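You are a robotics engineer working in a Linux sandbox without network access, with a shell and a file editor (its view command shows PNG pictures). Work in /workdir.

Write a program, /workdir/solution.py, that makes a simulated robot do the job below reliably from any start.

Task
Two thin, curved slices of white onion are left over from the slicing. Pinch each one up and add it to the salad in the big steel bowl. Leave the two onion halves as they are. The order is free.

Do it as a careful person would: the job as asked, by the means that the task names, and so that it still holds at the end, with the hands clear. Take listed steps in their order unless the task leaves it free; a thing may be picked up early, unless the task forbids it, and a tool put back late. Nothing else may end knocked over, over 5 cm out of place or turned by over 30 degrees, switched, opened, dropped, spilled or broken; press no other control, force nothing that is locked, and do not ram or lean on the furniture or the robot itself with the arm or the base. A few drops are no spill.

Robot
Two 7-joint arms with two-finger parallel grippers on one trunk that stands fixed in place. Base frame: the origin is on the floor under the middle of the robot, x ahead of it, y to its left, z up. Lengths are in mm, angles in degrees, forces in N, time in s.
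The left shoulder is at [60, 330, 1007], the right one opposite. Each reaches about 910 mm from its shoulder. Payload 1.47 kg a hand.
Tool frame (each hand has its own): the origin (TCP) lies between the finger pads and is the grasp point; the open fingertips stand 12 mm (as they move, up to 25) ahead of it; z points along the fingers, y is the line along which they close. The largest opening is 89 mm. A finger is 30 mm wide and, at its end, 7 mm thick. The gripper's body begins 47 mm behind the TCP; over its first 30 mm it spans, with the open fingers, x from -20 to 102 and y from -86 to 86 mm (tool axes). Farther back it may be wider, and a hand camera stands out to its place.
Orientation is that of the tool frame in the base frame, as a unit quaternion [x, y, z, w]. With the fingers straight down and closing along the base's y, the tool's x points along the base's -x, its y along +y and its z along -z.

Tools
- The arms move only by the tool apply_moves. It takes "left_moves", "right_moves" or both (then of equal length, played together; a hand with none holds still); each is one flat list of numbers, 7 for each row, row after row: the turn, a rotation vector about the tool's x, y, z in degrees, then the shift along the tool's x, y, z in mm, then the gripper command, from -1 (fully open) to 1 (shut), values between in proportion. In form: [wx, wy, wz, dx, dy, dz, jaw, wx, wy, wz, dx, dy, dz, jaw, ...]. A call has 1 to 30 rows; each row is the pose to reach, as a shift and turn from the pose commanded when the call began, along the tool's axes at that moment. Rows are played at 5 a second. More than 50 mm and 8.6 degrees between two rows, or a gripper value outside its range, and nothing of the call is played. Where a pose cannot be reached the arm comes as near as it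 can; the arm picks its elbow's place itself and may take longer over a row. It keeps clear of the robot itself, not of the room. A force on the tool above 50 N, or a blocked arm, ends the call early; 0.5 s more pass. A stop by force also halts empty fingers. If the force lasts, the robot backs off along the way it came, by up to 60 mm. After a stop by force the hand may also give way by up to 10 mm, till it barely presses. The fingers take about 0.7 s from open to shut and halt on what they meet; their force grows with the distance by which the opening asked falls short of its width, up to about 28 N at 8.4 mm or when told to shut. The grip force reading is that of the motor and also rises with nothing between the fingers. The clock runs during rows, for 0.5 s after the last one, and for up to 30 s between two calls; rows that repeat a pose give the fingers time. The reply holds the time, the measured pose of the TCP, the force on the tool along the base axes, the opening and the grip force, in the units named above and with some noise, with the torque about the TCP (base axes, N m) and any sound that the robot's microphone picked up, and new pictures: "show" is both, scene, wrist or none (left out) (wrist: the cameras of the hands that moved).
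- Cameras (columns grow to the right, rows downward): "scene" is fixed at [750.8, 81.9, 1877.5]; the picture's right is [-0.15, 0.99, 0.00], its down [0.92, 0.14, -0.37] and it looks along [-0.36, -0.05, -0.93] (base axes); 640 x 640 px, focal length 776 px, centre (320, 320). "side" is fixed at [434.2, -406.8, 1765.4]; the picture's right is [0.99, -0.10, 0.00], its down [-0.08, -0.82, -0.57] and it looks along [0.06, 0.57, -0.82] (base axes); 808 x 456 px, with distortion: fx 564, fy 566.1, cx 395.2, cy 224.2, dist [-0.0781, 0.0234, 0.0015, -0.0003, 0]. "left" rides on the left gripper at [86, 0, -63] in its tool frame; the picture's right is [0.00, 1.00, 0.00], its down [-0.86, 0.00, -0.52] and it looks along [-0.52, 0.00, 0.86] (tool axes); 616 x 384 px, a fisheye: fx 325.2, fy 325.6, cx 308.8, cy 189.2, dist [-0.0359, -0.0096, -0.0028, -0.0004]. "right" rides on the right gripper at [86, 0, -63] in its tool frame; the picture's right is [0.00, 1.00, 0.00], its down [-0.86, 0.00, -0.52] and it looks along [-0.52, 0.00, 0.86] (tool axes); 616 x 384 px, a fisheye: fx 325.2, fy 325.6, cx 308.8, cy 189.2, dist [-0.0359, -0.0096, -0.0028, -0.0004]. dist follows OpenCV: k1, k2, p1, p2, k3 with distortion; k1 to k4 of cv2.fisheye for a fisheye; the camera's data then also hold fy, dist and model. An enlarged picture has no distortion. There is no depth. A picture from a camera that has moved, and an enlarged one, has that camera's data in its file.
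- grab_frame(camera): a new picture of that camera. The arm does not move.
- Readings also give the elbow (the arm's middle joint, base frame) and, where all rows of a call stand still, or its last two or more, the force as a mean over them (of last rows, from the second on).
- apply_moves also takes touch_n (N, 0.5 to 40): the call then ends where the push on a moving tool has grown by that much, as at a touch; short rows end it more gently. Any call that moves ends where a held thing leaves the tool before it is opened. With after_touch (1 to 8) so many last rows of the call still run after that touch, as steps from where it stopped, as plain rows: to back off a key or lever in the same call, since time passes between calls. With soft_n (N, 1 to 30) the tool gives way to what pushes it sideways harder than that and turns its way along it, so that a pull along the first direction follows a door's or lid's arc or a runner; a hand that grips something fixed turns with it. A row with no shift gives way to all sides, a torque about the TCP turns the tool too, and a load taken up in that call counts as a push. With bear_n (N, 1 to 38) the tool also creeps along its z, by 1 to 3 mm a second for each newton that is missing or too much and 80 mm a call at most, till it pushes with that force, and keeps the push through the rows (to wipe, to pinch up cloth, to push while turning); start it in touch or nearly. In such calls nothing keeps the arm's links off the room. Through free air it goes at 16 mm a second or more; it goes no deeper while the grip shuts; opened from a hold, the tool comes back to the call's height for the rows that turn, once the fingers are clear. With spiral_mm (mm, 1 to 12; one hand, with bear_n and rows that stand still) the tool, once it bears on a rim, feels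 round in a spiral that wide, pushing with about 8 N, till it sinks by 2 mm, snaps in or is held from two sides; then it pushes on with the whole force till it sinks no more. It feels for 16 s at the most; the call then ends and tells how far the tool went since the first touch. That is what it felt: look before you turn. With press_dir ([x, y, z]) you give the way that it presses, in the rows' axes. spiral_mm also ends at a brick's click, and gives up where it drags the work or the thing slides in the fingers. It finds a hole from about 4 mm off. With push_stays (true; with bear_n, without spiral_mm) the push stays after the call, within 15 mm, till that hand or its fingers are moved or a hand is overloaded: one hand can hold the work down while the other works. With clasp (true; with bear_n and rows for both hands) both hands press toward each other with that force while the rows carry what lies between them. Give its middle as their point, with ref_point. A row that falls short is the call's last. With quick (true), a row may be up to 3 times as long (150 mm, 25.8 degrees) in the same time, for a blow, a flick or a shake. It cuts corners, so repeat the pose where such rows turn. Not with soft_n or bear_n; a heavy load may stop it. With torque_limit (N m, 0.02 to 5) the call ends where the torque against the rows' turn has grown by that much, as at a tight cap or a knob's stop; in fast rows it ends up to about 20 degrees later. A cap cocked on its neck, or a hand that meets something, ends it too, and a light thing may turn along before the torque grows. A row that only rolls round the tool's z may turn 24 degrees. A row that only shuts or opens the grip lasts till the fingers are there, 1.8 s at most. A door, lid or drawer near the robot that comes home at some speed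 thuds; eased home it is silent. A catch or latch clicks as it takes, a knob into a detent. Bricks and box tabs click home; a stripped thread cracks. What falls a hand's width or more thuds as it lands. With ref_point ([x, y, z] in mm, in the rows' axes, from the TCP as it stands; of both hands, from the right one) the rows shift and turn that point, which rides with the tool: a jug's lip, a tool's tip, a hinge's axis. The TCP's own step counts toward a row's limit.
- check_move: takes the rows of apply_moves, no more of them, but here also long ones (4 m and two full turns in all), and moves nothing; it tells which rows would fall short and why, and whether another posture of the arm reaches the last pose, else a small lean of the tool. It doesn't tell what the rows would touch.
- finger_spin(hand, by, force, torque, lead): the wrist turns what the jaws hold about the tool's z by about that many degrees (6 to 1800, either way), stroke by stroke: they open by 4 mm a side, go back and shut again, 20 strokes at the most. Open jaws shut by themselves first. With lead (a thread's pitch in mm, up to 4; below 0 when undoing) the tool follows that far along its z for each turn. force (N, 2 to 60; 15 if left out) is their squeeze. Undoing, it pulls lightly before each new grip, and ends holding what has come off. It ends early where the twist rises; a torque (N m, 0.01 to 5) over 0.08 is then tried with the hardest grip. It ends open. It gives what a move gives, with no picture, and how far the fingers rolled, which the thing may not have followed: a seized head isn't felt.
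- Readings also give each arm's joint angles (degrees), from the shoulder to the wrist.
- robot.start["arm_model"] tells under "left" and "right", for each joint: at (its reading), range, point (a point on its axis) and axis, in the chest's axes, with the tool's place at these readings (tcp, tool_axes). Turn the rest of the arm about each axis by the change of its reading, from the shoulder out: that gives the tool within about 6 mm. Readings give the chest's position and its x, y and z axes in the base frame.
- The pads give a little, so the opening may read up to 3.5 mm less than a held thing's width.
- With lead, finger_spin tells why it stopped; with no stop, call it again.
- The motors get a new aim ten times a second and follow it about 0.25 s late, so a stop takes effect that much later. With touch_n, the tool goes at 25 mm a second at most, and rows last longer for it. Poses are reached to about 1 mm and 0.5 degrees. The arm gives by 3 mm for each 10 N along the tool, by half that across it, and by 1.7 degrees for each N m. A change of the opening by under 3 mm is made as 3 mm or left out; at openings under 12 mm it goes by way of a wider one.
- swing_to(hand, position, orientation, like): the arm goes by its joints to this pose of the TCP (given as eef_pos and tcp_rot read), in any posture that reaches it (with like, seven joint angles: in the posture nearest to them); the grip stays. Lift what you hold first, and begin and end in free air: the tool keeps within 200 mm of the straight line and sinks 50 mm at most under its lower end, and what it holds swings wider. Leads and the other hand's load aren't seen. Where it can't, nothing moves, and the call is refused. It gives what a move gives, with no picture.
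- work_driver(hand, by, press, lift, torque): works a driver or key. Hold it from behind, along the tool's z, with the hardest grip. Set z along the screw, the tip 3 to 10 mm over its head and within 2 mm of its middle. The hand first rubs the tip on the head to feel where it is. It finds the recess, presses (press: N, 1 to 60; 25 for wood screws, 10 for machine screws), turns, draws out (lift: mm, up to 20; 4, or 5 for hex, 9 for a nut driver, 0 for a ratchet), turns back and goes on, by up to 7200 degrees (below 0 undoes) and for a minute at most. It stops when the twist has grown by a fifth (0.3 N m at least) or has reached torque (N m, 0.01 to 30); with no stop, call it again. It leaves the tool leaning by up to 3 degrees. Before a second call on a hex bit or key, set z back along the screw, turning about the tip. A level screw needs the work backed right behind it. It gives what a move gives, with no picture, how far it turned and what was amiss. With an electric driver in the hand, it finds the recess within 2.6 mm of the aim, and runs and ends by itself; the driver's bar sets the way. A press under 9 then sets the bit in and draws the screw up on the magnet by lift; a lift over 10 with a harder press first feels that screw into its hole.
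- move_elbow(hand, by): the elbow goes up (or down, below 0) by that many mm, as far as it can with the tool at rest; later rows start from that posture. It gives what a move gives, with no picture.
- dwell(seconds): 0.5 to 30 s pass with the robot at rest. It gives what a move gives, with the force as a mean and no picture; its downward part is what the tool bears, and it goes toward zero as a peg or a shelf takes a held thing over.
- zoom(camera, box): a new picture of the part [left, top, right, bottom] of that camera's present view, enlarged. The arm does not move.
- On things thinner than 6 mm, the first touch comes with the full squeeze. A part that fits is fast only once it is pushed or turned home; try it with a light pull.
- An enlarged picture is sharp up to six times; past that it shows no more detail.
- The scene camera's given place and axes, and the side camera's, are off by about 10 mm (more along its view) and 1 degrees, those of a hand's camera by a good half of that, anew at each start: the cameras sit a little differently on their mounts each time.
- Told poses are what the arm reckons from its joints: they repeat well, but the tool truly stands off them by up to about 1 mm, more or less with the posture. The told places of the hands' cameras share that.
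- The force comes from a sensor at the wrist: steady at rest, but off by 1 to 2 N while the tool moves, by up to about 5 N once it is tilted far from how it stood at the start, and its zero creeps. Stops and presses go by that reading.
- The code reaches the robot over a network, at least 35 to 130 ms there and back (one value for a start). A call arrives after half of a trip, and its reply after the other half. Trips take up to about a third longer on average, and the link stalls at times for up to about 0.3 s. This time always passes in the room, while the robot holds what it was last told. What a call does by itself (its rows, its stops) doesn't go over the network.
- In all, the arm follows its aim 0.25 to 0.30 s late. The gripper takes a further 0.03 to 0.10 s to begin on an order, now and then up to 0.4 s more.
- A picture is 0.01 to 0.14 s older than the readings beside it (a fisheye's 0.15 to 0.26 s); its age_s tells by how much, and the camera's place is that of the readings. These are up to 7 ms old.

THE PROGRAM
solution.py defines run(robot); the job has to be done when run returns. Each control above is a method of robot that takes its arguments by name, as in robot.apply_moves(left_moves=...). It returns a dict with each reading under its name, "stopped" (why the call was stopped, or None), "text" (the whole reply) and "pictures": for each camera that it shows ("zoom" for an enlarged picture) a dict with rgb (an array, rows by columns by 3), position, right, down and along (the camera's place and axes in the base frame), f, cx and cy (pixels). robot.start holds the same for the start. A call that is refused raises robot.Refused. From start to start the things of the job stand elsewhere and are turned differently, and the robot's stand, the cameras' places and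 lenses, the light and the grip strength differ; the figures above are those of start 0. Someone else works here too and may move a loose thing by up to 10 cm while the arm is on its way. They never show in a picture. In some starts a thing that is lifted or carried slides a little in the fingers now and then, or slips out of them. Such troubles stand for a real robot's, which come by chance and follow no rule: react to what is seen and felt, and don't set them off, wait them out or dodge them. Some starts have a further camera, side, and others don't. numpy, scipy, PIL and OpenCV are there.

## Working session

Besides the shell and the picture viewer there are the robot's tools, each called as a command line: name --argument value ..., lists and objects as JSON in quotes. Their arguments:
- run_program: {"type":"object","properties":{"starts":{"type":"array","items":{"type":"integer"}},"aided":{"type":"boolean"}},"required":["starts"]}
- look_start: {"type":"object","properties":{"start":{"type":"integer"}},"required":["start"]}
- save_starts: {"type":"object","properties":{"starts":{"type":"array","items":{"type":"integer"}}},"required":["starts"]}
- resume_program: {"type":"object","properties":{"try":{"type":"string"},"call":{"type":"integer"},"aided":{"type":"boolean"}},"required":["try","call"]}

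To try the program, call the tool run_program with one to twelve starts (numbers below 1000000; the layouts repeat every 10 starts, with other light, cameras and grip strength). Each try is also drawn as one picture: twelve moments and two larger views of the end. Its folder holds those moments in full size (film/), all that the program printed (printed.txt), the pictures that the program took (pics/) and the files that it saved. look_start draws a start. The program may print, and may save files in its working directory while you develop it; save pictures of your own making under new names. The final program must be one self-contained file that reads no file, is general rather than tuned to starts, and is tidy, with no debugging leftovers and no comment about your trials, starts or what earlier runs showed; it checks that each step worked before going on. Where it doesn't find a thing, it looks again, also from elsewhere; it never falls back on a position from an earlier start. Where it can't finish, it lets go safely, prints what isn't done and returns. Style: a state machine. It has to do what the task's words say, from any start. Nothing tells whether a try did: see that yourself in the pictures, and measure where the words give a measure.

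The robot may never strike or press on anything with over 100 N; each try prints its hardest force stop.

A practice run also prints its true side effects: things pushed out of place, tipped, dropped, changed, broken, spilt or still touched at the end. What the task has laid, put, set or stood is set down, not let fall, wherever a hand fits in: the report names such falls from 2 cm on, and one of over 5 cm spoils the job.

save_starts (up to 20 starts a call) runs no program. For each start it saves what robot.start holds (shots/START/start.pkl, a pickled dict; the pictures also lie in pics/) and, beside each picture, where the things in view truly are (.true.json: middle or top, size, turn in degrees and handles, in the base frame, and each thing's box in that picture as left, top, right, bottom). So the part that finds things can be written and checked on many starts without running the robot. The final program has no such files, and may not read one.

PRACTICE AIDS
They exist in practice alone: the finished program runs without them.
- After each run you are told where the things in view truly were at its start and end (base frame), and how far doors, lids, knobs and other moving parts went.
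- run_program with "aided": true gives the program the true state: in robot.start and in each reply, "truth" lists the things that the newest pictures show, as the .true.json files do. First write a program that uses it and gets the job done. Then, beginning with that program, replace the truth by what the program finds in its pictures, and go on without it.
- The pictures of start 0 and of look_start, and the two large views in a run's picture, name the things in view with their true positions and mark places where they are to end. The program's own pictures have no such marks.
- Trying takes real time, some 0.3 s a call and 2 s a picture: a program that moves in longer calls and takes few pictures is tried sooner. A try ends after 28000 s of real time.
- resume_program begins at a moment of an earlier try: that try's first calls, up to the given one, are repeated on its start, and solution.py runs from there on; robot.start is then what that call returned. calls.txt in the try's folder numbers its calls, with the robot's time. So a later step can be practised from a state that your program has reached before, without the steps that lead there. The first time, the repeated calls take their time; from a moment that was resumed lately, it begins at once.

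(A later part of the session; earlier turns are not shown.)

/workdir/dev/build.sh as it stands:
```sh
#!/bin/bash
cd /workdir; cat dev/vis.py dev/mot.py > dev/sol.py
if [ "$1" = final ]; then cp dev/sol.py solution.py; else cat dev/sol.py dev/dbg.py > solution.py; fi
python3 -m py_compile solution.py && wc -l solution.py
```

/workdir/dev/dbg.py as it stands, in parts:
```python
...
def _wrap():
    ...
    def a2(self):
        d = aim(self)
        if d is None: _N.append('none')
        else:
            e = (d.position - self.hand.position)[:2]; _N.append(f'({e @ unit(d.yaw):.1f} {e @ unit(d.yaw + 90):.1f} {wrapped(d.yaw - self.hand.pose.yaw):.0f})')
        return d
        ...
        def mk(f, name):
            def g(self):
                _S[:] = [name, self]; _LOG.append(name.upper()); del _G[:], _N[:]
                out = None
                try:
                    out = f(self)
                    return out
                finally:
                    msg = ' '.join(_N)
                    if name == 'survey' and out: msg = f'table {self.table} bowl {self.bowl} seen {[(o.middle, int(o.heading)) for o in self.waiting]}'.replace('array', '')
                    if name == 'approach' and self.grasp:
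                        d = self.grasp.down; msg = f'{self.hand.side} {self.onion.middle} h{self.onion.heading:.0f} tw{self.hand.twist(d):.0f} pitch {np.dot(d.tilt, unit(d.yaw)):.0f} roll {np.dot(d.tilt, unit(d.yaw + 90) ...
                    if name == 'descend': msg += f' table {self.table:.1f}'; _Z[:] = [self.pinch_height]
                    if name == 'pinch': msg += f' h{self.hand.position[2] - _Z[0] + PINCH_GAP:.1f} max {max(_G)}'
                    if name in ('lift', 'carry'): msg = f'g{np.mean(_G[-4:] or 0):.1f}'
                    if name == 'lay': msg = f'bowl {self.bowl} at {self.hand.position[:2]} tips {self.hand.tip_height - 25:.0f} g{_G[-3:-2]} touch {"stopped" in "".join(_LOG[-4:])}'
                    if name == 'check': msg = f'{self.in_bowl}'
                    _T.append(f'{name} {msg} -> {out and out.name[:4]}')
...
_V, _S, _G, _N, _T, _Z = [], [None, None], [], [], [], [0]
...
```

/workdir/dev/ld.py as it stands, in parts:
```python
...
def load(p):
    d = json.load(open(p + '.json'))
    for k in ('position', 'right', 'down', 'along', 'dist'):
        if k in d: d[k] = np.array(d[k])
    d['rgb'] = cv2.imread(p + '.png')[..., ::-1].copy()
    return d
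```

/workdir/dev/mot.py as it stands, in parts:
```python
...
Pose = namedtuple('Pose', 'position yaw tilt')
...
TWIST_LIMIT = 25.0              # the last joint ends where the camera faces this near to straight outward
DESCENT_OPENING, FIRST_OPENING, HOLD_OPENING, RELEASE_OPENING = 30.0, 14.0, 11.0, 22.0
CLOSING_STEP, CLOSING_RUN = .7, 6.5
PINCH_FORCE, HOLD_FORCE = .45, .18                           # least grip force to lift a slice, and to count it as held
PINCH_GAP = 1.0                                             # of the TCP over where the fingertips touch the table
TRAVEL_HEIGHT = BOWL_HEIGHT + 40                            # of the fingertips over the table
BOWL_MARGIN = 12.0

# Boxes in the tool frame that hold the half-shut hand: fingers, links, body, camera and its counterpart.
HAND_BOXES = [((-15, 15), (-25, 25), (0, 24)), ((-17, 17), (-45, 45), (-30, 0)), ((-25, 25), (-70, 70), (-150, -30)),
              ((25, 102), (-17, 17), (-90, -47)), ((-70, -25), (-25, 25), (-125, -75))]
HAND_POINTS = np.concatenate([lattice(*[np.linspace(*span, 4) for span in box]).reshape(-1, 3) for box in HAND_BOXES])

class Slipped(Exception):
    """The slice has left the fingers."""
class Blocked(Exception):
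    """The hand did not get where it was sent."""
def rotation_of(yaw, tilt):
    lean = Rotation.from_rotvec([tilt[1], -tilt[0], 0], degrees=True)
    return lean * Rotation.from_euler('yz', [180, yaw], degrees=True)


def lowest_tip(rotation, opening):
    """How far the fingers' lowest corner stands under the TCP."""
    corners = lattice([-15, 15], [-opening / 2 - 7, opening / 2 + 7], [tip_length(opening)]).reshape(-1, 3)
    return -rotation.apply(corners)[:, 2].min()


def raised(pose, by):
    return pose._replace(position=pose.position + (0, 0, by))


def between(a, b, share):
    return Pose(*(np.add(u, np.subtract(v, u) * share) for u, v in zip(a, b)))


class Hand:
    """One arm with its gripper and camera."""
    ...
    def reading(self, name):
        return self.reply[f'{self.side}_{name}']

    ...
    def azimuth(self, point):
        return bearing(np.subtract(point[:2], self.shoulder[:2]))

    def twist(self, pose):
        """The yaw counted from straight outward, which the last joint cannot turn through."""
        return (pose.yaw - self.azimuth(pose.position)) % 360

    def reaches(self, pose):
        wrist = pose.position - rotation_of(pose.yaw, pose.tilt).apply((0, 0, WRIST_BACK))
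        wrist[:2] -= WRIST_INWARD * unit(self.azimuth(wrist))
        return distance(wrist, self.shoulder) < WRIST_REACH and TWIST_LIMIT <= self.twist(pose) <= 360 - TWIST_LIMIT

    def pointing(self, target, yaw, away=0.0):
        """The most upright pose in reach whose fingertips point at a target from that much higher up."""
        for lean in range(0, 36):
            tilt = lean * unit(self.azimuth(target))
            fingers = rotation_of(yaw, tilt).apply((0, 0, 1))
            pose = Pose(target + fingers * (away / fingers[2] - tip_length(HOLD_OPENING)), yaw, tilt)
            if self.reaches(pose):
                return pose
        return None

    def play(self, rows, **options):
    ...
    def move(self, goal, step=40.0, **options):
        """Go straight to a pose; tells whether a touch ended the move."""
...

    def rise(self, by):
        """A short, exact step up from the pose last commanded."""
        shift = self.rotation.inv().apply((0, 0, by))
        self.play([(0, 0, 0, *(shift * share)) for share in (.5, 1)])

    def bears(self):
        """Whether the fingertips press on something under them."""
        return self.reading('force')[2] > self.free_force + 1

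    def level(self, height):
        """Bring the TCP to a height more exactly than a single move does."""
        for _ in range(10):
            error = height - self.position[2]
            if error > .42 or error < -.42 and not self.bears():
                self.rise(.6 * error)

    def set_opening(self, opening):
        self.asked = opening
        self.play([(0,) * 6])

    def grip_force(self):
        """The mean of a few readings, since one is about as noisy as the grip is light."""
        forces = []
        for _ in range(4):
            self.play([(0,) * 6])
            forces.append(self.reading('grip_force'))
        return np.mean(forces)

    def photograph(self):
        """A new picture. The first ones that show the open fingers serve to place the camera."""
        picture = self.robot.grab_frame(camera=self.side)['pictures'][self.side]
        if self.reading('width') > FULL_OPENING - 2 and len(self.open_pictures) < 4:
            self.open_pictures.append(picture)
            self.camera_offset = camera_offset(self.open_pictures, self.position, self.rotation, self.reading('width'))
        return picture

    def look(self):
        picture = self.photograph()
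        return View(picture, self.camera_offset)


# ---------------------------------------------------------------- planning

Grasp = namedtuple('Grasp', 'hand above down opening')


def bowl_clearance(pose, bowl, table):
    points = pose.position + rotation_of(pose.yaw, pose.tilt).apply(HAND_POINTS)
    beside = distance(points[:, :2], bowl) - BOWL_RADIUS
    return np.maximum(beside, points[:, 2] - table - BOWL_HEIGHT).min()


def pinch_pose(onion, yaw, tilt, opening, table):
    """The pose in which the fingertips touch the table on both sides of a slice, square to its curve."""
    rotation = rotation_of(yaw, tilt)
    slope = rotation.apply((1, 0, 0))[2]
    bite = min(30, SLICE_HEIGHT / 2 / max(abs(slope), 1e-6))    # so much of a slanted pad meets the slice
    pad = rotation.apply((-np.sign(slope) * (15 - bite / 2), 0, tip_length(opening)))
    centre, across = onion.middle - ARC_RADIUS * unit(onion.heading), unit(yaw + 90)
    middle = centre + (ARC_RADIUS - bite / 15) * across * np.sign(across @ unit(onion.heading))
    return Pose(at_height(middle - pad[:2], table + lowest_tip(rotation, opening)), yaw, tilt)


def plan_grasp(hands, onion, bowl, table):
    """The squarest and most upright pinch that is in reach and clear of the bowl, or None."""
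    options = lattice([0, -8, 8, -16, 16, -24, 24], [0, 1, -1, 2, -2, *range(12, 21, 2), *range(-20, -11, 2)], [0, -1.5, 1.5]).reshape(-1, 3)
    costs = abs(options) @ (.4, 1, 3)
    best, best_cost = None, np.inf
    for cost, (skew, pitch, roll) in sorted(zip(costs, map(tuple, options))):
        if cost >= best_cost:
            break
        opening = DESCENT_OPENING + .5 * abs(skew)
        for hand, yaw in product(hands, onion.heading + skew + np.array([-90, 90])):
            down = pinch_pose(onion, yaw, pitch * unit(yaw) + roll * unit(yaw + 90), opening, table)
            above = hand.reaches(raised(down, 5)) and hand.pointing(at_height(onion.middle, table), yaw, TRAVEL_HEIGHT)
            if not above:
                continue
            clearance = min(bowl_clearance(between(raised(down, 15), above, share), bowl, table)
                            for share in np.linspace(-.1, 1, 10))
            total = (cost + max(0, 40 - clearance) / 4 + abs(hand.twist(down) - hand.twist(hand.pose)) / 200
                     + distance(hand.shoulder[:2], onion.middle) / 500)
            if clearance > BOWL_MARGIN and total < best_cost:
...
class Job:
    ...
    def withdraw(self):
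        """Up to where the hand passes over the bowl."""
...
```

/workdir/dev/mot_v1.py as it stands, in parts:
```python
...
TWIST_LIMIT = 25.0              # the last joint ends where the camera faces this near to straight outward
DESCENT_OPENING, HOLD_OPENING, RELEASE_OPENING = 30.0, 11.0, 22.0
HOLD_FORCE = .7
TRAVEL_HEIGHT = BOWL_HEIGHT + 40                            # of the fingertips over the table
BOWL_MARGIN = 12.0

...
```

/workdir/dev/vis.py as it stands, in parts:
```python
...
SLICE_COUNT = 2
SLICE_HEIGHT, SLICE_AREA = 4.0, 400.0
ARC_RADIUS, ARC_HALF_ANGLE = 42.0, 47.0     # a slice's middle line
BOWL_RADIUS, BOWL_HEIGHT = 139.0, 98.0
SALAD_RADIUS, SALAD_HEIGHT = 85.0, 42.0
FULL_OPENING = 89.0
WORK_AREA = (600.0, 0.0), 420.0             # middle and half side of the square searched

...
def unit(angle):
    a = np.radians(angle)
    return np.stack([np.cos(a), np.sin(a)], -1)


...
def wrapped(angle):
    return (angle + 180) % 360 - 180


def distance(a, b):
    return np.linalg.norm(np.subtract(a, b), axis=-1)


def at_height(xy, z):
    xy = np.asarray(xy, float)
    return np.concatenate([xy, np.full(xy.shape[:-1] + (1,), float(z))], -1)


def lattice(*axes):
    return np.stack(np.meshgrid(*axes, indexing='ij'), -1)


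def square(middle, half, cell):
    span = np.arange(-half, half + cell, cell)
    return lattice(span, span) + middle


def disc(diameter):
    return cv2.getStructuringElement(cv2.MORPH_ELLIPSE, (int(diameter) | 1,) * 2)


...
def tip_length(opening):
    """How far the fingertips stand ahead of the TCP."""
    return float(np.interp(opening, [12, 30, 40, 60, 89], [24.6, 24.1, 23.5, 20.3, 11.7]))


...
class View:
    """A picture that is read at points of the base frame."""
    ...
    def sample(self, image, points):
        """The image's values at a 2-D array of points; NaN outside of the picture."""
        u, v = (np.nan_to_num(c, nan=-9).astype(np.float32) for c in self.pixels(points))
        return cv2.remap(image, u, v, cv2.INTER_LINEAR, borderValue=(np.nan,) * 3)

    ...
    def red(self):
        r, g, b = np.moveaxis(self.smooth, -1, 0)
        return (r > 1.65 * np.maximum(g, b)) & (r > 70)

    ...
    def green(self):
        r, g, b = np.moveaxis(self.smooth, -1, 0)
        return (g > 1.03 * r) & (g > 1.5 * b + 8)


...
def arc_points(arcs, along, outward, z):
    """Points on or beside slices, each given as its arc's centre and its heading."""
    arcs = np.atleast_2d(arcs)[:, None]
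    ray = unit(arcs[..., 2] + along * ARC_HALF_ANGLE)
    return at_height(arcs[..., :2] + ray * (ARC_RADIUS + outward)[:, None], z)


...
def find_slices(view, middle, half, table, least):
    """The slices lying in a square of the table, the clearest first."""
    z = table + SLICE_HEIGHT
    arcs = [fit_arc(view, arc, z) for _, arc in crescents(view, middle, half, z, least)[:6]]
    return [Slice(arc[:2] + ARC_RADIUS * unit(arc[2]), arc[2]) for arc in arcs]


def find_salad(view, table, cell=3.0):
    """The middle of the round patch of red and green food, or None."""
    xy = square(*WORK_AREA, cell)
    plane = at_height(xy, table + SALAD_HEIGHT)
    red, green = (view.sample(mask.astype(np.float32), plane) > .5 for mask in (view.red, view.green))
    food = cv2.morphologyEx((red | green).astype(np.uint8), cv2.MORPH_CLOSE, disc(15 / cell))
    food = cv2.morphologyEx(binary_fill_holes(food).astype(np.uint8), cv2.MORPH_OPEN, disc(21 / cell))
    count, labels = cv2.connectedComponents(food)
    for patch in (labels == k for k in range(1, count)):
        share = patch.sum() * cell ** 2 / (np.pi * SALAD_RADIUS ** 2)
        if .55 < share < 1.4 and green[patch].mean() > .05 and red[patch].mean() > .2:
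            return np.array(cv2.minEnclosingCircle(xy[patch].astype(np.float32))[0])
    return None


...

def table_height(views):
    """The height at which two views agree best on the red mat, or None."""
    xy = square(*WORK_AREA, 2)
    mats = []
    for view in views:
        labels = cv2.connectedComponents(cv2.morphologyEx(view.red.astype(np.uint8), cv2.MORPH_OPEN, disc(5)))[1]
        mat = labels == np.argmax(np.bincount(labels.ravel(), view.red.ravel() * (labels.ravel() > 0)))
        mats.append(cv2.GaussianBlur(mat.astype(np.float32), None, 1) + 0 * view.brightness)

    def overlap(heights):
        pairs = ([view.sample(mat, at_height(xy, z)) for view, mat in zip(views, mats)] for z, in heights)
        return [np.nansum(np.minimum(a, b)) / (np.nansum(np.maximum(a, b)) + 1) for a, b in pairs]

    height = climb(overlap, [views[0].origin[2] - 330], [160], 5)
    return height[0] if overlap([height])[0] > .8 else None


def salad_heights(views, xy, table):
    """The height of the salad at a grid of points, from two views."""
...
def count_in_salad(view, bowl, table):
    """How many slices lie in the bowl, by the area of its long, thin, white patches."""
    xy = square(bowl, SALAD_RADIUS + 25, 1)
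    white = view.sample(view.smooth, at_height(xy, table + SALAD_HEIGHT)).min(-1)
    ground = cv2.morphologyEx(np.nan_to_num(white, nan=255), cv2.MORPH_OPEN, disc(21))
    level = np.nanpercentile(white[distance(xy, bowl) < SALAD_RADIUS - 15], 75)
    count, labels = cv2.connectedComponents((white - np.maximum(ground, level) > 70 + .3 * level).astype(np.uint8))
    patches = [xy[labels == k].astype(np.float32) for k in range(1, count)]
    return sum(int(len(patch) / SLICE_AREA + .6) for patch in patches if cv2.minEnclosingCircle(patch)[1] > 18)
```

View /workdir/v/a.png

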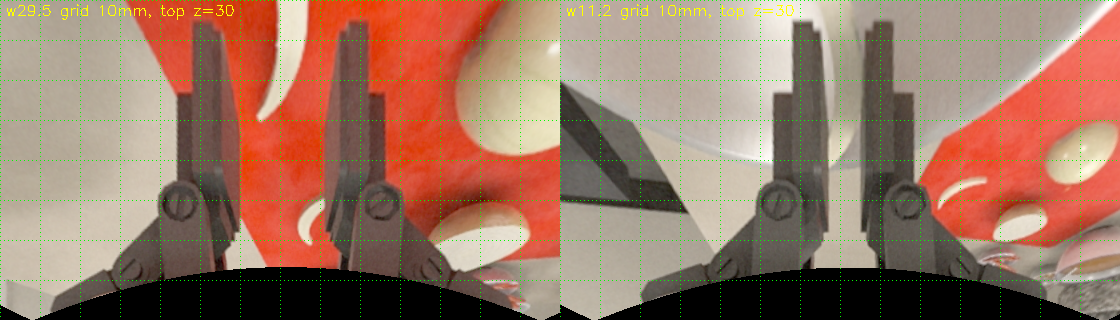

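```bash
cd /workdir/dev; python3 - <<'E'
s=open('vis.py').read()
a=s.index('def find_salad'); b=s.index('def table_height')
s=s[:a]+'''def share_within(mask, cell, inner, outer):
    """For each cell of a top view, the share of the ring around it that a mask covers."""
    radius = distance(square((0, 0), cell * np.ceil(outer / cell), cell), (0, 0))
    ring = ((radius >= inner) & (radius < outer)).astype(np.float32)
    return cv2.filter2D(np.nan_to_num(mask), -1, ring / ring.sum(), borderType=cv2.BORDER_CONSTANT)


def find_salad(view, table, cell=5.0):
    """The middle of the round patch of red and green food with bare steel around it, or None."""
    xy = square(*WORK_AREA, cell)
    plane = at_height(xy, table + SALAD_HEIGHT)
    red, green = (np.nan_to_num(view.sample(mask, plane)) for mask in (view.red, view.green))
    food = cv2.morphologyEx(np.maximum(red, green), cv2.MORPH_CLOSE, disc(35 / cell))
    match = share_within(food, cell, 0, SALAD_RADIUS) - share_within(food, cell, SALAD_RADIUS + 20, BOWL_RADIUS)
    for colour in (red, green):
        match *= share_within(colour, cell, 0, SALAD_RADIUS) > .03
    return xy.reshape(-1, 2)[match.argmax()] if match.max() > .6 else None


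def find_bowl(view, table):
    """The middle of the bowl's rim around the salad, or None."""
    salad = find_salad(view, table)
    if salad is None:
        return None
    trials = square(salad, 26, 2).reshape(-1, 2)
    rays = unit(np.arange(0, 360, 3))
    inner, outer = (view.sample(view.brightness, at_height(trials[:, None] + rays * radius, table + BOWL_HEIGHT))
                    for radius in (BOWL_RADIUS - 2.5, BOWL_RADIUS + 2.5))
    return trials[np.nan_to_num(inner - outer).clip(-.05, .25).mean(1).argmax()]


def find_halves(view, table, cell=3.0):
    """The middles of the onion halves, which show as round gaps in the red mat."""
    xy = square(*WORK_AREA, cell)
    plane = at_height(xy, table + HALF_HEIGHT / 2)
    red = view.sample(view.red, plane)
    other = 1 - red + 0 * view.sample(view.brightness, plane)
    inside, around = share_within(other, cell, 0, HALF_RADIUS - 6), share_within(red, cell, HALF_RADIUS, HALF_RADIUS + 12)
    match = (inside + around) * (inside > .85) * (around > .5)
    return list(xy[(match == maximum_filter(match, int(2 * HALF_RADIUS / cell))) & (match > 0)])


'''+s[b:]
def rep(a,b):
    global s
    assert s.count(a)==1,(s.count(a),a)
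    s=s.replace(a,b)
rep("return (r > 1.65 * np.maximum(g, b)) & (r > 70)","return np.float32((r > 1.65 * np.maximum(g, b)) & (r > 70))")
rep("return (g > 1.03 * r) & (g > 1.5 * b + 8)","return np.float32((g > 1.03 * r) & (g > 1.5 * b + 8))")
rep("FULL_OPENING = 89.0\n","HALF_RADIUS, HALF_HEIGHT = 30.0, 30.0       # an onion half\nFULL_OPENING = 89.0\n")
rep("""    xy = square(bowl, SALAD_RADIUS + 25, 1)
""","""    xy = square(bowl, BOWL_RADIUS, 1)
""")
rep("""    count, labels = cv2.connectedComponents((white - np.maximum(ground, level) > 70 + .3 * level).astype(np.uint8))
""","""    onion = (white - np.maximum(ground, level) > 50 + .3 * level) & (distance(xy, bowl) < SALAD_RADIUS)
    count, labels = cv2.connectedComponents(onion.astype(np.uint8))
""")
open('vis.py','w').write(s)

s=open('mot.py').read()
a=s.index('# Boxes in the tool frame'); b=s.index('HAND_POINTS =')
s=s[:a]+'''# Boxes in the tool frame that hold the half-shut hand: fingers, links, body, camera and its counterpart.
HAND_BOXES = [((-15, 15), (-26, 26), (-15, 24)), ((-17, 17), (-42, 42), (-35, -15)), ((-25, 25), (-70, 70), (-150, -35)),
              ((25, 102), (-17, 17), (-90, -47)), ((-70, -25), (-25, 25), (-125, -75))]
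'''+s[b:]
rep("BOWL_MARGIN = 12.0\n","")
rep('''    def pointing(self, target, yaw, away=0.0):
        """The most upright pose in reach whose fingertips point at a target from that much higher up."""
        for lean in range(0, 36):
            tilt = lean * unit(self.azimuth(target))
            fingers = rotation_of(yaw, tilt).apply((0, 0, 1))
            pose = Pose(target + fingers * (away / fingers[2] - tip_length(HOLD_OPENING)), yaw, tilt)
            if self.reaches(pose):
                return pose
        return None
''','''    def pointing(self, target, yaw, away=0.0, least_tilt=(0, 0)):
        """A pose whose fingers point at a target from that much higher up, leaning as far as its reach needs."""
        for lean in range(36):
            tilt = least_tilt + lean * unit(self.azimuth(target))
            fingers = rotation_of(yaw, tilt).apply((0, 0, 1))
            pose = Pose(target + fingers * (away / fingers[2] - tip_length(HOLD_OPENING)), yaw, tilt)
            if self.reaches(pose):
                break
        return pose
''')
rep('''    def rise(self, by):''','''    def withdraw(self, table):
        """Back along the fingers, up to where they pass over the bowl."""
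        if self.tip_height < table + TRAVEL_HEIGHT - 20:
            self.rise(15)
            tips = self.position + self.rotation.apply((0, 0, tip_length(HOLD_OPENING)))
            self.move(self.pointing(tips, self.pose.yaw, table + TRAVEL_HEIGHT - tips[2], self.pose.tilt))

    def park(self):
        position = self.shoulder + (220, 90 * self.outward, 220)
        self.move(Pose(position, self.azimuth(position) + 50 * self.outward, (0, 0)))

    def rise(self, by):''')
s=s[:s.index('# ---------------------------------------------------------------- planning')]+'''# ---------------------------------------------------------------- planning

Obstacle = namedtuple('Obstacle', 'middle radius top taper')    # an upright cone; the radius is that of its top
Plan = namedtuple('Plan', 'hand above down opening stroke')     # stroke: a shift along the table, or None for a pinch

# A pad that slants by only a little wedges itself on top of a slice, so the pitch is either slight or steep.
PITCHES = np.outer([1, 2, 12, 15, 18, 21, 24, 27, 30], [1, -1]).ravel()
STROKE_LENGTH, EASY_REACH = 70.0, 690.0


def shifted(pose, by):
    return pose._replace(position=pose.position + at_height(by, 0))


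def clearances(poses, obstacles):
    """For each obstacle, the hand's least distance from it."""
    points = np.concatenate([pose.position + rotation_of(pose.yaw, pose.tilt).apply(HAND_POINTS) for pose in poses])
    xy, z = points[:, :2], points[:, 2]
    return np.array([np.maximum(distance(xy, middle) - radius + taper * (top - z).clip(0), z - top).min()
                     for middle, radius, top, taper in obstacles])


def way_down(hand, down, target):
    """Poses on the way from a look at a target to a pose on the table; none if these are out of reach."""
    if not hand.reaches(raised(down, 5)):
        return []
    above = hand.pointing(target, down.yaw, TRAVEL_HEIGHT, down.tilt)
    return [*(between(above, raised(down, 20), k / 8) for k in range(9)), down] if hand.reaches(above) else []


def pinch_pose(onion, yaw, tilt, opening, table):
    """The pose in which the fingertips touch the table on both sides of a slice, square to its curve."""
    rotation = rotation_of(yaw, tilt)
    slope = rotation.apply((1, 0, 0))[2]
    bite = min(30, SLICE_HEIGHT / 2 / max(abs(slope), 1e-6))    # so much of a slanted pad meets the slice
    pad = rotation.apply((-np.sign(slope) * (15 - bite / 2), 0, tip_length(opening)))
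    centre, across = onion.middle - ARC_RADIUS * unit(onion.heading), unit(yaw + 90)
    middle = centre + (ARC_RADIUS - bite / 15) * across * np.sign(across @ unit(onion.heading))
    return Pose(at_height(middle - pad[:2], table + lowest_tip(rotation, opening)), yaw, tilt)


def plan_pinch(hands, onion, obstacles, table):
    """The squarest and most upright pinch that is in reach and clear of the obstacles, or None."""
    options = lattice([0, -8, 8, -16, 16], [0, *PITCHES], [0, -1.5, 1.5]).reshape(-1, 3)
    best, best_cost = None, np.inf
    for cost, (skew, pitch, roll) in sorted(zip(abs(options) @ (.4, 1, 3), map(tuple, options))):
        if cost >= best_cost:
            break
        opening = DESCENT_OPENING + .5 * abs(skew)
        for hand, yaw in product(hands, onion.heading + skew + np.array([-90, 90])):
            down = pinch_pose(onion, yaw, pitch * unit(yaw) + roll * unit(yaw + 90), opening, table)
            way = way_down(hand, down, at_height(onion.middle, table))
            if not way:
                continue
            gaps = clearances(way, obstacles)
            total = (cost + (20 - gaps).clip(0).sum() / 4 + abs(hand.twist(down) - hand.twist(hand.pose)) / 200
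                     + distance(hand.shoulder[:2], onion.middle) / 500)
            if gaps.min() > 0 and total < best_cost:
                best, best_cost = Plan(hand, way[0], down, opening, None), total
    return best


def plan_stroke(hands, onion, obstacles, table):
    """A stroke of the fingertips that draws a slice to where there is more room to pinch it, or None."""
    arc = np.r_[onion.middle - ARC_RADIUS * unit(onion.heading), onion.heading]
    spine = arc_points(arc, np.linspace(-1, 1, 15), np.zeros(15), table)[0, :, :2]
    centre = spine.mean(0)

    def room(option):
        goal = centre + STROKE_LENGTH * unit(option[1])
        return min(EASY_REACH - distance(option[0].shoulder[:2], goal),
                   *(distance(goal, middle) - radius * 1.5 for middle, radius, _, _ in obstacles))

    for hand, heading in sorted(product(hands, range(0, 360, 15)), key=room, reverse=True):
        along, aside = (spine - centre) @ unit(heading), (spine - centre) @ unit(heading + 90)
        behind = 9 - along[abs(aside) < 20].min()
        start, stroke = at_height(centre - behind * unit(heading), table), (behind + STROKE_LENGTH) * unit(heading)
        for lean, (yaw, front) in product(range(0, 31, 6), [(heading, -15), (heading + 180, 15)]):
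            tilt = -lean * unit(heading)
            down = Pose(start - rotation_of(yaw, tilt).apply((front, 0, tip_length(HOLD_OPENING))), yaw, tilt)
            way = way_down(hand, down, start)
            along_table = [shifted(down, stroke * share) for share in (.25, .5, .75, 1)]
            if way and hand.reaches(along_table[-1]) and clearances(way + along_table, obstacles).min() > 0:
                return Plan(hand, way[0], down, HOLD_OPENING, stroke)
    return None


# ---------------------------------------------------------------- the job

SURE, LIKELY, HALF_HIDDEN = .68, .55, .4    # least match of a crescent
LOOKOUT_HEIGHT = 1130.0
LOOKOUTS = [('right', (360, 0)), ('right', (560, -170)), ('right', (560, -50)), ('right', (380, -200)),
            ('left', (360, 100)), ('left', (560, 100))]
MOST_STEPS, MOST_MISSES = 100, 4


class State(Enum):
    SURVEY = auto()
    APPROACH = auto()
    DESCEND = auto()
    DRAW = auto()
    ALIGN = auto()
    PINCH = auto()
    LIFT = auto()
    CARRY = auto()
    LAY = auto()
    CHECK = auto()
    RECOVER = auto()
    FINISH = auto()


class Job:
    """Each state is the method of its name and returns the next state."""

    def __init__(self, robot):
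        self.robot = robot
        self.troubles = (Slipped, Blocked, robot.Refused)
        self.hands = {side: Hand(robot, side) for side in ('left', 'right')}
        self.hand = self.hands['left']      # the one at work; it is parked before the other takes over
        self.table = self.bowl = self.bowl_in_scene = None
        self.halves = []
        self.waiting = []                   # slices seen and not yet tried
        self.misses = []                    # places where a slice was tried in vain
        self.onion = self.plan = self.pinch_height = None
        self.holding = False
        self.bowl_views = []
        self.laid = []                      # places where slices were let go
        self.in_bowl = 0

    def run(self):
        state = State.SURVEY
        for _ in range(MOST_STEPS):
            if state is State.FINISH:
                break
            try:
                state = getattr(self, state.name.lower())()
            except self.troubles as trouble:
                print(f'{state.name}: {trouble}')
                self.holding &= not isinstance(trouble, Slipped)
                state = State.RECOVER
        self.finish()

    # ---- helpers

    def use(self, hand):
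        if hand is not self.hand:
            self.hand.park()
            self.hand = hand

    def photograph_from(self, side, xy):
        self.use(self.hands[side])
        self.hand.move(Pose(at_height(xy, LOOKOUT_HEIGHT), 15 * self.hand.outward, (0, 0)))
        return self.hand.photograph()

    def misses_at(self, onion):
        return sum(distance(onion.middle, place) < 25 for place in self.misses)

    def slices_in(self, views, middle, half, least):
        """The slices on the table that are still worth a try, the least tried first."""
        slices = []
        for view in views:
            for onion in find_slices(view, middle, half, self.table, least):
                sight = (view.origin[:2] - onion.middle) / (view.origin[2] - self.table)
                if (distance(onion.middle + BOWL_HEIGHT * sight, self.bowl) > BOWL_RADIUS
                        and all(distance(onion.middle, other.middle) > 25 for other in slices)):
                    slices.append(onion)
        return sorted((onion for onion in slices if self.misses_at(onion) < MOST_MISSES), key=self.misses_at)

    def note_halves(self, view):
        seen = find_halves(view, self.table)
        self.halves = seen + [half for half in self.halves if all(distance(half, new) > 40 for new in seen)]

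    def bowl_has_moved(self):
        """Judged with the scene camera, which sees the bowl also when the hand looks away from it."""
        before = self.bowl_in_scene
        if before is None:
            before = find_bowl(View(self.robot.start['pictures']['scene']), self.table)
        now = find_bowl(View(self.robot.grab_frame(camera='scene')['pictures']['scene']), self.table)
        if now is None:
            return False
        self.bowl_in_scene = now
        return before is not None and distance(before, now) > 20

    def make_plan(self, hands):
        obstacles = [Obstacle(self.bowl, BOWL_RADIUS + 12, self.table + BOWL_HEIGHT + 12, .4),
                     *(Obstacle(half, HALF_RADIUS + 4, self.table + HALF_HEIGHT + 4, 0) for half in self.halves)]
        planners = [plan_pinch, plan_stroke] if self.misses_at(self.onion) < 2 else [plan_stroke, plan_pinch]
        return next(filter(None, (plan(hands, self.onion, obstacles, self.table) for plan in planners)), None)

    def aim(self):
        """The pinch pose for the slice as the hand sees it from close by."""
        down = self.plan.down
        for onion in find_slices(self.hand.look(), self.onion.middle, 50, self.table, HALF_HIDDEN):
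            turn = wrapped(onion.heading - self.onion.heading)
            if distance(onion.middle, self.onion.middle) < 20 and abs(turn) < 15:
                return pinch_pose(onion, down.yaw + turn, down.tilt, self.plan.opening, self.table)
        raise Blocked('the slice is not where it was')

    def close_to(self, opening):
        """The grip force at an opening, with fingertips that neither drag on the table nor ride up on the slice."""
        hand = self.hand
        for _ in range(5):
            hand.set_opening(max(opening + CLOSING_RUN, hand.asked))
            hand.level(self.pinch_height)
            if hand.bears():
                self.pinch_height += .5
                continue
            hand.set_opening(opening)
            force = hand.grip_force()
            if not hand.bears():
                return force
            self.pinch_height -= .4
        raise Blocked('the fingers do not get beside the slice')

    def look_for_bowl(self):
        """From the working hand's lookouts."""
        for side, xy in LOOKOUTS:
            if side == self.hand.side:
                bowl = find_bowl(View(self.photograph_from(side, xy), self.hand.camera_offset), self.table)
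                if bowl is not None:
                    return bowl
        raise Blocked('the bowl is not to be seen')

    def inspect_bowl(self):
        """Look into the bowl from two places over it, and follow it if it has been moved."""
        hand = self.hand
        for _ in range(4):
            yaw = hand.azimuth(self.bowl) + np.clip(hand.twist(hand.pose), 90, 270)
            targets = [self.bowl + 25 * unit(yaw) + aside * unit(yaw + 90) for aside in (-25, 25)]
            posts = [hand.pointing(at_height(xy, self.table + SALAD_HEIGHT), yaw, TRAVEL_HEIGHT - SALAD_HEIGHT + 10)
                     for xy in targets]
            self.bowl_views = []
            for post in sorted(posts, key=lambda post: distance(post.position, hand.position)):
                hand.move(post, step=30)
                self.bowl_views.append(hand.look())
            salad = find_salad(self.bowl_views[-1], self.table)
            if salad is not None and distance(salad, self.bowl) < 24:
                return
            self.bowl = self.look_for_bowl() if salad is None else salad
        raise Blocked('the bowl is not under the hand')

    def let_go(self):
        """Open the fingers and withdraw; a slice that they may still hold is put back first."""
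        hand = self.hand
        if self.holding:
            self.holding = False
            hand.withdraw(self.table)
            hand.move(self.plan.above)
            hand.move(raised(self.plan.down, 20), step=20, touch_n=5) or hand.move(raised(self.plan.down, 4), touch_n=3)
        if hand.asked < RELEASE_OPENING:
            hand.set_opening(RELEASE_OPENING)
        if self.table is not None:
            hand.withdraw(self.table)
        hand.set_opening(FULL_OPENING)

    # ---- states

    def survey(self):
        """Look from one place after another till the table, the bowl and a slice are found."""
        shots = []
        for side, xy in LOOKOUTS:
            shots.append((self.hands[side], self.photograph_from(side, xy)))
            if len(shots) < 3:
                continue
            views = [View(picture, hand.camera_offset) for hand, picture in shots]
            self.table = table_height(views[1], views[-1]) or self.table
            bowls = (find_bowl(view, self.table) for view in views if self.table)
            self.bowl = next((bowl for bowl in bowls if bowl is not None), self.bowl)
            if self.bowl is None:
                continue
            self.halves = []
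            for view in views:
                self.note_halves(view)
            doubtful = len(shots) == len(LOOKOUTS) and self.in_bowl < SLICE_COUNT
            self.waiting = self.slices_in(views[::-1], *WORK_AREA, LIKELY if doubtful else SURE)
            if self.waiting:
                return State.APPROACH
        return State.FINISH

    def approach(self):
        """Hover over the next slice, and plan anew till it is seen to lie as planned for."""
        if not self.waiting:
            return State.SURVEY
        self.onion = self.waiting.pop(0)
        self.plan = self.make_plan(self.hands.values())
        for _ in range(4):
            if self.plan is None:
                break
            hover = self.plan.above
            self.use(self.plan.hand)
            self.hand.asked = FULL_OPENING
            self.hand.move(hover)
            if self.bowl_has_moved():
                return State.SURVEY
            view = self.hand.look()
            self.note_halves(view)
            found = self.slices_in([view], self.onion.middle, 160, SURE)
            if not found:
                break
            self.onion = min(found, key=lambda onion: distance(onion.middle, self.onion.middle))
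            self.plan = self.make_plan([self.hand]) or self.make_plan(self.hands.values())
            if (self.plan and self.plan.hand is self.hand and distance(self.plan.above.position, hover.position) < 25
                    and abs(wrapped(self.plan.above.yaw - hover.yaw)) < 25):
                self.misses.append(self.onion.middle)
                return State.DESCEND
        self.misses += [self.onion.middle] * 2
        return State.APPROACH

    def descend(self):
        """Down till the fingertips feel the table."""
        hand, down = self.hand, self.plan.down
        hand.asked = self.plan.opening
        if hand.move(self.plan.above) or hand.move(raised(down, 20), step=20, touch_n=5):
            raise Blocked('something is in the way')
        if self.plan.stroke is None:
            down = self.aim()
        if hand.move(raised(down, 10), step=5, touch_n=3):
            raise Blocked('something is in the way')
        hand.free_force = hand.reading('force')[2]
        if not hand.move(raised(down, -12), step=2, touch_n=2.5) or abs(hand.tip_height - self.table) > 10:
            raise Blocked('the table is not where it was seen')
        self.table, self.pinch_height = hand.tip_height, hand.position[2] + PINCH_GAP
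        hand.rise(2)
        return State.ALIGN if self.plan.stroke is None else State.DRAW

    def draw(self):
        """Slide a slice that cannot be pinched where it lies."""
        hand = self.hand
        hand.level(self.pinch_height + .5)
        hand.move(shifted(hand.pose, self.plan.stroke), step=5, touch_n=3)
        return State.RECOVER

    def align(self):
        """A slice that lies askew would jam between the pads."""
        hand = self.hand
        for tolerance in (1.2, 1.2, 1.8, 2.5):
            down = self.aim()
            error = (down.position - hand.position)[:2]
            if np.linalg.norm(error) < tolerance and abs(wrapped(down.yaw - hand.pose.yaw)) < 3 * tolerance:
                return State.PINCH
            if abs(error @ unit(down.yaw + 90)) > 7:
                break
            hand.move(down._replace(position=at_height(down.position[:2], self.pinch_height + 1.5)), step=3)
        raise Blocked('the fingers do not stand square to the slice')

    def pinch(self):
        """Close a little farther each time till the pads feel the slice.

        The jaws would crush it if the opening asked lay a millimetre under its width.
        """
        opening = FIRST_OPENING
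        while opening > LEAST_OPENING:
            if self.close_to(opening) > PINCH_FORCE:
                self.holding = True
                return State.LIFT
            opening = min(self.hand.reading('width') - CLOSING_STEP, opening - .05)
        raise Blocked('the pads feel no slice')

    def lift(self):
        hand = self.hand
        hand.rise(10)
        if hand.grip_force() < HOLD_FORCE:
            raise Slipped('the slice did not come up')
        self.misses = [place for place in self.misses if distance(place, self.onion.middle) > 25]
        hand.move(self.plan.above, step=25)
        return State.CARRY

    def carry(self):
        self.inspect_bowl()
        return State.LAY

    def lay(self):
        """Let go just over the flattest free spot of the salad, also if so light a grip is no longer felt."""
        hand, yaw = self.hand, self.hand.pose.yaw
        xy = square(self.bowl, 70, 1.5)
        heights = salad_heights(self.bowl_views, xy, self.table)

        def under(spot):
            return heights[(abs((xy - spot) @ unit(yaw)) < 32) & (abs((xy - spot) @ unit(yaw + 90)) < 14)]

        def cost(spot):
            crowding = sum(max(0, 30 - distance(spot, other)) for other in self.laid)
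            return np.percentile(under(spot), 97) - np.median(under(spot)) + crowding + distance(spot, self.bowl) / 8

        spot = min((self.bowl + a * unit(yaw) + b * unit(yaw + 90)
                    for a, b in product(range(-5, 16, 5), range(-30, 31, 5))), key=cost)
        low = hand.pointing(at_height(spot, np.percentile(under(spot), 97) + 4), yaw)
        if not hand.move(raised(low, 20), step=15, touch_n=4):
            hand.move(low, step=2, touch_n=2)
        if hand.grip_force() > HOLD_FORCE:
            self.laid.append(spot)
        hand.set_opening(RELEASE_OPENING)
        self.holding = False
        hand.rise(25)
        return State.CHECK

    def check(self):
        """Count the slices in the salad. Unless both were laid and are seen there, the search goes on."""
        self.let_go()
        self.inspect_bowl()
        self.in_bowl = max(count_in_salad(view, self.bowl, self.table) for view in self.bowl_views)
        return State.FINISH if min(self.in_bowl, len(self.laid)) >= SLICE_COUNT else State.APPROACH

    def recover(self):
        self.let_go()
        self.waiting = []
        if self.bowl is not None and distance(self.hand.position[:2], self.bowl) < BOWL_RADIUS + 30:
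            return State.CHECK
        return State.SURVEY

    def finish(self):
        try:
            self.let_go()
            self.hand.park()
        except self.troubles as trouble:
            print(f'Not done: the hand is not parked ({trouble})')
        if self.in_bowl >= SLICE_COUNT and not self.waiting:
            print('Done: both slices are seen in the salad')
        else:
            print(f'Not done: {min(self.in_bowl, SLICE_COUNT - 1)} of {SLICE_COUNT} slices are known to be in the salad')


def run(robot):
    Job(robot).run()
'''
rep("DESCENT_OPENING, FIRST_OPENING, HOLD_OPENING, RELEASE_OPENING = 30.0, 14.0, 11.0, 22.0\nCLOSING_STEP, CLOSING_RUN = .7, 6.5\n",
"DESCENT_OPENING, HOLD_OPENING, RELEASE_OPENING = 30.0, 11.0, 22.0\nFIRST_OPENING, LEAST_OPENING = 14.0, 6.5                    # between these, the pads feel for the slice\nCLOSING_STEP, CLOSING_RUN = .7, 6.5                         # the jaws make small changes exactly only from a run-up\n")
open('mot.py','w').write(s)

s=open('vis.py').read()
rep("def table_height(views):","def table_height(*views):")
open('vis.py','w').write(s)

s=open('dbg.py').read()
rep("""if name == 'approach' and self.grasp:
                        d = self.grasp.down;""","""if name == 'approach' and self.plan:
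                        d = self.plan.down;""")
rep("w{self.grasp.opening:.0f} cl{bowl_clearance(d, self.bowl, self.table):.0f}'","w{self.plan.opening:.0f} {\"\" if self.plan.stroke is None else self.plan.stroke}'")
rep("f'table {self.table} bowl {self.bowl} seen","f'table {self.table:.1f} bowl {self.bowl} halves {self.halves} seen")
rep("{self.hand.position[2] - _Z[0] + PINCH_GAP:.1f} max {max(_G)}'","{self.hand.position[2] - _Z[0] + PINCH_GAP:.1f} max {max(_G or [0])}'")
rep("g{_G[-3:-2]} touch","g{np.mean(_G[-6:-2] or 0):.1f} touch")
rep("""        if d is None: _N.append('none')
        else:
            e =""","""        if 1:
            e =""")
rep("if name in ('lift', 'carry'):","if name == 'lift':")
open('dbg.py','w').write(s)
E
./build.sh
cat > t14.py <<'E'
import pickle,glob,numpy as np,time
from vis import *
for f in sorted(glob.glob('/workdir/runs/023*/views.pkl')):
    V=[v for v in pickle.load(open(f,'rb')) if v['state'] in('survey','approach')]
    print(f.split('start')[1][:2],[[h.astype(int).tolist() for h in find_halves(View(v['pic'],v['off']),881)] for v in V], table_height(*[View(v['pic'],V[1]['off']) for v in V[:2]]))
E
python3 t14.py
```

```text
962 solution.py
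40 [[[762, -30], [789, -114], [909, -108]], [[762, -24], [786, -117], [909, -102]], [], [[465, 213], [777, -30]]] 883.1513024691357
41 [[[768, -27], [795, -111]], [[765, -24], [795, -114]], [[774, -21], [792, -126]], [[792, -120]]] 884.8888154320989
42 [[[723, -123], [744, -216], [873, -198]], [[720, -120], [744, -219], [870, -201]], [[723, -123], [735, -222]], [[738, -219]]] 884.7135648148148
43 [[[726, -123], [750, -213]], [[723, -120], [750, -219]], [[726, -120], [735, -228]], [[738, -219], [828, -309]]] 885.8836172839506
44 [[[717, -123], [744, -213], [819, -306]], [[717, -120], [741, -219]], [[408, 30], [732, -222], [759, -300], [825, -309]], [[723, -117]]] 885.5174450617283
45 [[[765, -81], [795, -168], [807, -261], [879, -264]], [[768, -78], [795, -174], [807, -258], [873, -264]], [[774, -72], [789, -171]], [[786, -171], [807, -252], [876, -261]]] 888.07609691358
46 [[[822, -126], [852, -222]], [[822, -126], [855, -228]]] 888.5634018518518
47 [[[771, -69], [792, -162], [915, -147]], [[768, -69], [792, -165], [909, -144]], [[774, -72], [789, -174]], []] 887.8371796296295
48 [[[768, -75], [792, -162], [915, -144], [981, -186]], [[768, -72], [789, -165], [867, -252], [975, -204]]] 882.4845117283952
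49 [[[768, -78], [789, -165], [912, -150]], [[765, -72], [789, -168], [909, -147]], [], [[774, -69], [786, -171]]] 881.5542685185185
```

```bash
cd /workdir/dev; python3 - <<'E'
s=open('mot.py').read()
def rep(a,b):
    global s
    assert s.count(a)==1,(s.count(a),a)
    s=s.replace(a,b)
rep("""        if hand.move(self.plan.above) or hand.move(raised(down, 20), step=20, touch_n=5):
""","""        hand.move(self.plan.above)
        if hand.move(raised(down, 20), step=20, touch_n=5):
""")
rep("raised(down, -12), step=2, touch_n=2.5) or abs(hand.tip_height - self.table) > 10:","raised(down, -16), step=2, touch_n=2.5) or abs(hand.tip_height - self.table) > 14:")
rep("""            self.table = table_height(views[1], views[-1]) or self.table
""","""            if self.pinch_height is None:       # the table has not been felt yet
                self.table = table_height(views[1], views[-1]) or self.table
""")
rep("behind = 9 - along","behind = 12 - along")
open('mot.py','w').write(s)
E
./build.sh
```

```text
964 solution.py
```

run_program --starts '[46,48,1,39]'

```text
start 46: the program ran to its end; ended at 197 s after 166 calls; force stops 0; side effects: none; picture: runs/025_start46/film.png
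truly, at the start (base frame, mm): slice of onion middle [721.0, -236.0, 883.0], turned 171.0 degrees; big steel salad bowl middle [523.0, 53.0, 929.0], turned 87.0 degrees; slice of onion middle [749.0, -72.0, 883.0], turned -107.0 degrees; strip of chilli middle [493.0, 81.0, 922.0], turned 87.0 degrees; slice of tomato middle [465.0, 67.0, 911.0], turned 87.0 degrees; pinch of chopped herbs middle [462.0, 88.0, 903.0], turned 87.0 degrees; slice of tomato middle [495.0, 67.0, 916.0], turned 87.0 degrees; pinch of chopped herbs middle [457.0, 49.0, 903.0], turned 87.0 degrees; pinch of chopped herbs middle [485.0, 114.0, 903.0], turned 87.0 degrees; slice of tomato middle [467.0, 19.0, 912.0], turned 87.0 degrees; strip of chilli middle [515.0, 88.0, 913.0], turned 94.0 degrees; strip of chilli middle [503.0, 34.0, 917.0], turned 98.0 degrees; strip of chilli middle [519.0, 132.0, 909.0], turned 104.0 degrees; strip of chilli middle [500.0, 26.0, 917.0], turned 87.0 degrees; pinch of chopped herbs middle [503.0, 91.0, 903.0], turned 87.0 degrees; pinch of chopped herbs middle [462.0, 14.0, 903.0], turned 87.0 degrees
truly, at the end (base frame, mm): slice of onion middle [525.0, 75.0, 921.0], turned -153.0 degrees; big steel salad bowl middle [523.0, 53.0, 929.0], turned 87.0 degrees; slice of onion middle [520.0, 42.0, 923.0], turned -85.0 degrees
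truly, parts that move: top drawer slides from 0 (shut) to 475 (open) mm: 0 at the start, 0 to 0 on the way, 0 at the end
Done: both slices are seen in the salad

start 48: the program ran to its end; ended at 162 s after 145 calls; force stops 0; side effects: none; picture: runs/025_start48/film.png
truly, at the start (base frame, mm): slice of onion middle [690.0, -150.0, 883.0], turned -90.0 degrees; big steel salad bowl middle [471.0, 2.0, 929.0], turned -171.0 degrees; slice of onion middle [702.0, -27.0, 883.0], turned 71.0 degrees; slice of tomato middle [385.0, 42.0, 926.0], turned -171.0 degrees; strip of chilli middle [413.0, 69.0, 918.0], turned -159.0 degrees; slice of tomato middle [463.0, 77.0, 921.0], turned -161.0 degrees; slice of tomato middle [412.0, 40.0, 914.0], turned -173.0 degrees; slice of tomato middle [427.0, 20.0, 917.0], turned -172.0 degrees; slice of tomato middle [466.0, 68.0, 916.0], turned -170.0 degrees; pinch of chopped herbs middle [449.0, 76.0, 917.0], turned -169.0 degrees; pinch of chopped herbs middle [419.0, 50.0, 903.0], turned -171.0 degrees; slice of tomato middle [463.0, 47.0, 910.0], turned -170.0 degrees; pinch of chopped herbs middle [403.0, 24.0, 903.0], turned -171.0 degrees; crumb of minced pork middle [392.0, -23.0, 914.0], turned -168.0 degrees; slice of tomato middle [493.0, 36.0, 919.0], turned -170.0 degrees; strip of chilli middle [450.0, -33.0, 922.0], turned -171.0 degrees
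truly, at the end (base frame, mm): slice of onion middle [455.0, 4.0, 920.0], turned -64.0 degrees; big steel salad bowl middle [471.0, 2.0, 929.0], turned -171.0 degrees; slice of onion middle [471.0, 11.0, 922.0], turned 80.0 degrees
truly, parts that move: top drawer slides from 0 (shut) to 475 (open) mm: 0 at the start, 0 to 0 on the way, 0 at the end
Done: both slices are seen in the salad

start 1: the program ran to its end; ended at 146 s after 126 calls; force stops 0; side effects: none; picture: runs/025_start1/film.png
truly, at the start (base frame, mm): slice of onion middle [690.0, -100.0, 883.0], turned -90.0 degrees; big steel salad bowl middle [467.0, 176.0, 929.0], turned 8.0 degrees; slice of onion middle [690.0, -20.0, 883.0], turned -90.0 degrees; slice of tomato middle [405.0, 157.0, 919.0], turned 10.0 degrees; strip of chilli middle [395.0, 197.0, 917.0], turned 13.0 degrees; strip of chilli middle [410.0, 189.0, 919.0], turned 17.0 degrees; slice of tomato middle [396.0, 163.0, 915.0], turned 10.0 degrees; strip of chilli middle [399.0, 203.0, 916.0], turned 16.0 degrees; strip of chilli middle [420.0, 156.0, 916.0], turned 24.0 degrees; strip of chilli middle [418.0, 198.0, 917.0], turned 1.0 degrees; strip of chilli middle [436.0, 193.0, 917.0], turned 9.0 degrees; strip of chilli middle [430.0, 166.0, 914.0], turned 6.0 degrees; slice of tomato middle [405.0, 195.0, 911.0], turned 5.0 degrees; slice of tomato middle [444.0, 142.0, 919.0], turned 9.0 degrees; strip of chilli middle [445.0, 192.0, 917.0], turned 19.0 degrees; slice of tomato middle [423.0, 165.0, 910.0], turned 8.0 degrees
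truly, at the end (base frame, mm): slice of onion middle [440.0, 181.0, 923.0], turned -54.0 degrees; big steel salad bowl middle [467.0, 176.0, 929.0], turned 8.0 degrees; slice of onion middle [474.0, 176.0, 921.0], turned -62.0 degrees; slice of tomato middle [422.0, 224.0, 912.0], turned 8.0 degrees; strip of chilli middle [399.0, 203.0, 916.0], turned 16.0 degrees; strip of chilli middle [395.0, 197.0, 917.0], turned 16.0 degrees; pinch of chopped herbs middle [416.0, 228.0, 903.0], turned 8.0 degrees; strip of chilli middle [418.0, 198.0, 917.0], turned -1.0 degrees; strip of chilli middle [409.0, 189.0, 919.0], turned 14.0 degrees; slice of tomato middle [405.0, 195.0, 911.0], turned 5.0 degrees; pinch of chopped herbs middle [450.0, 240.0, 903.0], turned 8.0 degrees; slice of tomato middle [469.0, 235.0, 911.0], turned 8.0 degrees; pinch of chopped herbs middle [401.0, 199.0, 903.0], turned 8.0 degrees; strip of chilli middle [436.0, 193.0, 917.0], turned 9.0 degrees; slice of tomato middle [429.0, 191.0, 912.0], turned 8.0 degrees; pinch of chopped herbs middle [439.0, 210.0, 903.0], turned 8.0 degrees
truly, parts that move: top drawer slides from 0 (shut) to 475 (open) mm: 0 at the start, 0 to 0 on the way, 0 at the end
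Done: both slices are seen in the salad

start 39: the program ran to its end; ended at 199 s after 166 calls; force stops 0; side effects: none; picture: runs/025_start39/film.png
truly, at the start (base frame, mm): slice of onion middle [667.0, -146.0, 883.0], turned 58.0 degrees; big steel salad bowl middle [490.0, 120.0, 929.0], turned -90.0 degrees; slice of onion middle [714.0, -58.0, 883.0], turned -93.0 degrees; slice of tomato middle [437.0, 42.0, 926.0], turned -90.0 degrees; slice of tomato middle [415.0, 124.0, 921.0], turned -80.0 degrees; strip of chilli middle [415.0, 74.0, 918.0], turned -78.0 degrees; slice of tomato middle [424.0, 125.0, 916.0], turned -90.0 degrees; pinch of chopped herbs middle [413.0, 110.0, 917.0], turned -88.0 degrees; slice of tomato middle [443.0, 68.0, 914.0], turned -92.0 degrees; crumb of minced pork middle [502.0, 38.0, 914.0], turned -87.0 degrees; slice of tomato middle [465.0, 79.0, 917.0], turned -91.0 degrees; slice of tomato middle [445.0, 119.0, 910.0], turned -90.0 degrees; strip of chilli middle [499.0, 41.0, 909.0], turned -73.0 degrees; pinch of chopped herbs middle [423.0, 156.0, 915.0], turned -91.0 degrees; slice of tomato middle [459.0, 148.0, 919.0], turned -89.0 degrees; pinch of chopped herbs middle [458.0, 57.0, 903.0], turned -90.0 degrees
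truly, at the end (base frame, mm): slice of onion middle [487.0, 133.0, 923.0], turned 86.0 degrees; big steel salad bowl middle [490.0, 120.0, 929.0], turned -90.0 degrees; slice of onion middle [497.0, 149.0, 925.0], turned 163.0 degrees; slice of tomato middle [480.0, 184.0, 918.0], turned -88.0 degrees; pinch of chopped herbs middle [444.0, 177.0, 910.0], turned -89.0 degrees; slice of tomato middle [487.0, 192.0, 915.0], turned -88.0 degrees; pinch of chopped herbs middle [423.0, 156.0, 915.0], turned -91.0 degrees; strip of chilli middle [477.0, 169.0, 916.0], turned -74.0 degrees; slice of tomato middle [415.0, 124.0, 921.0], turned -80.0 degrees; slice of tomato middle [456.0, 157.0, 911.0], turned -89.0 degrees; slice of tomato middle [459.0, 148.0, 919.0], turned -89.0 degrees
truly, parts that move: top drawer slides from 0 (shut) to 475 (open) mm: 0 at the start, 0 to 0 on the way, 0 at the end
Done: both slices are seen in the salad
```

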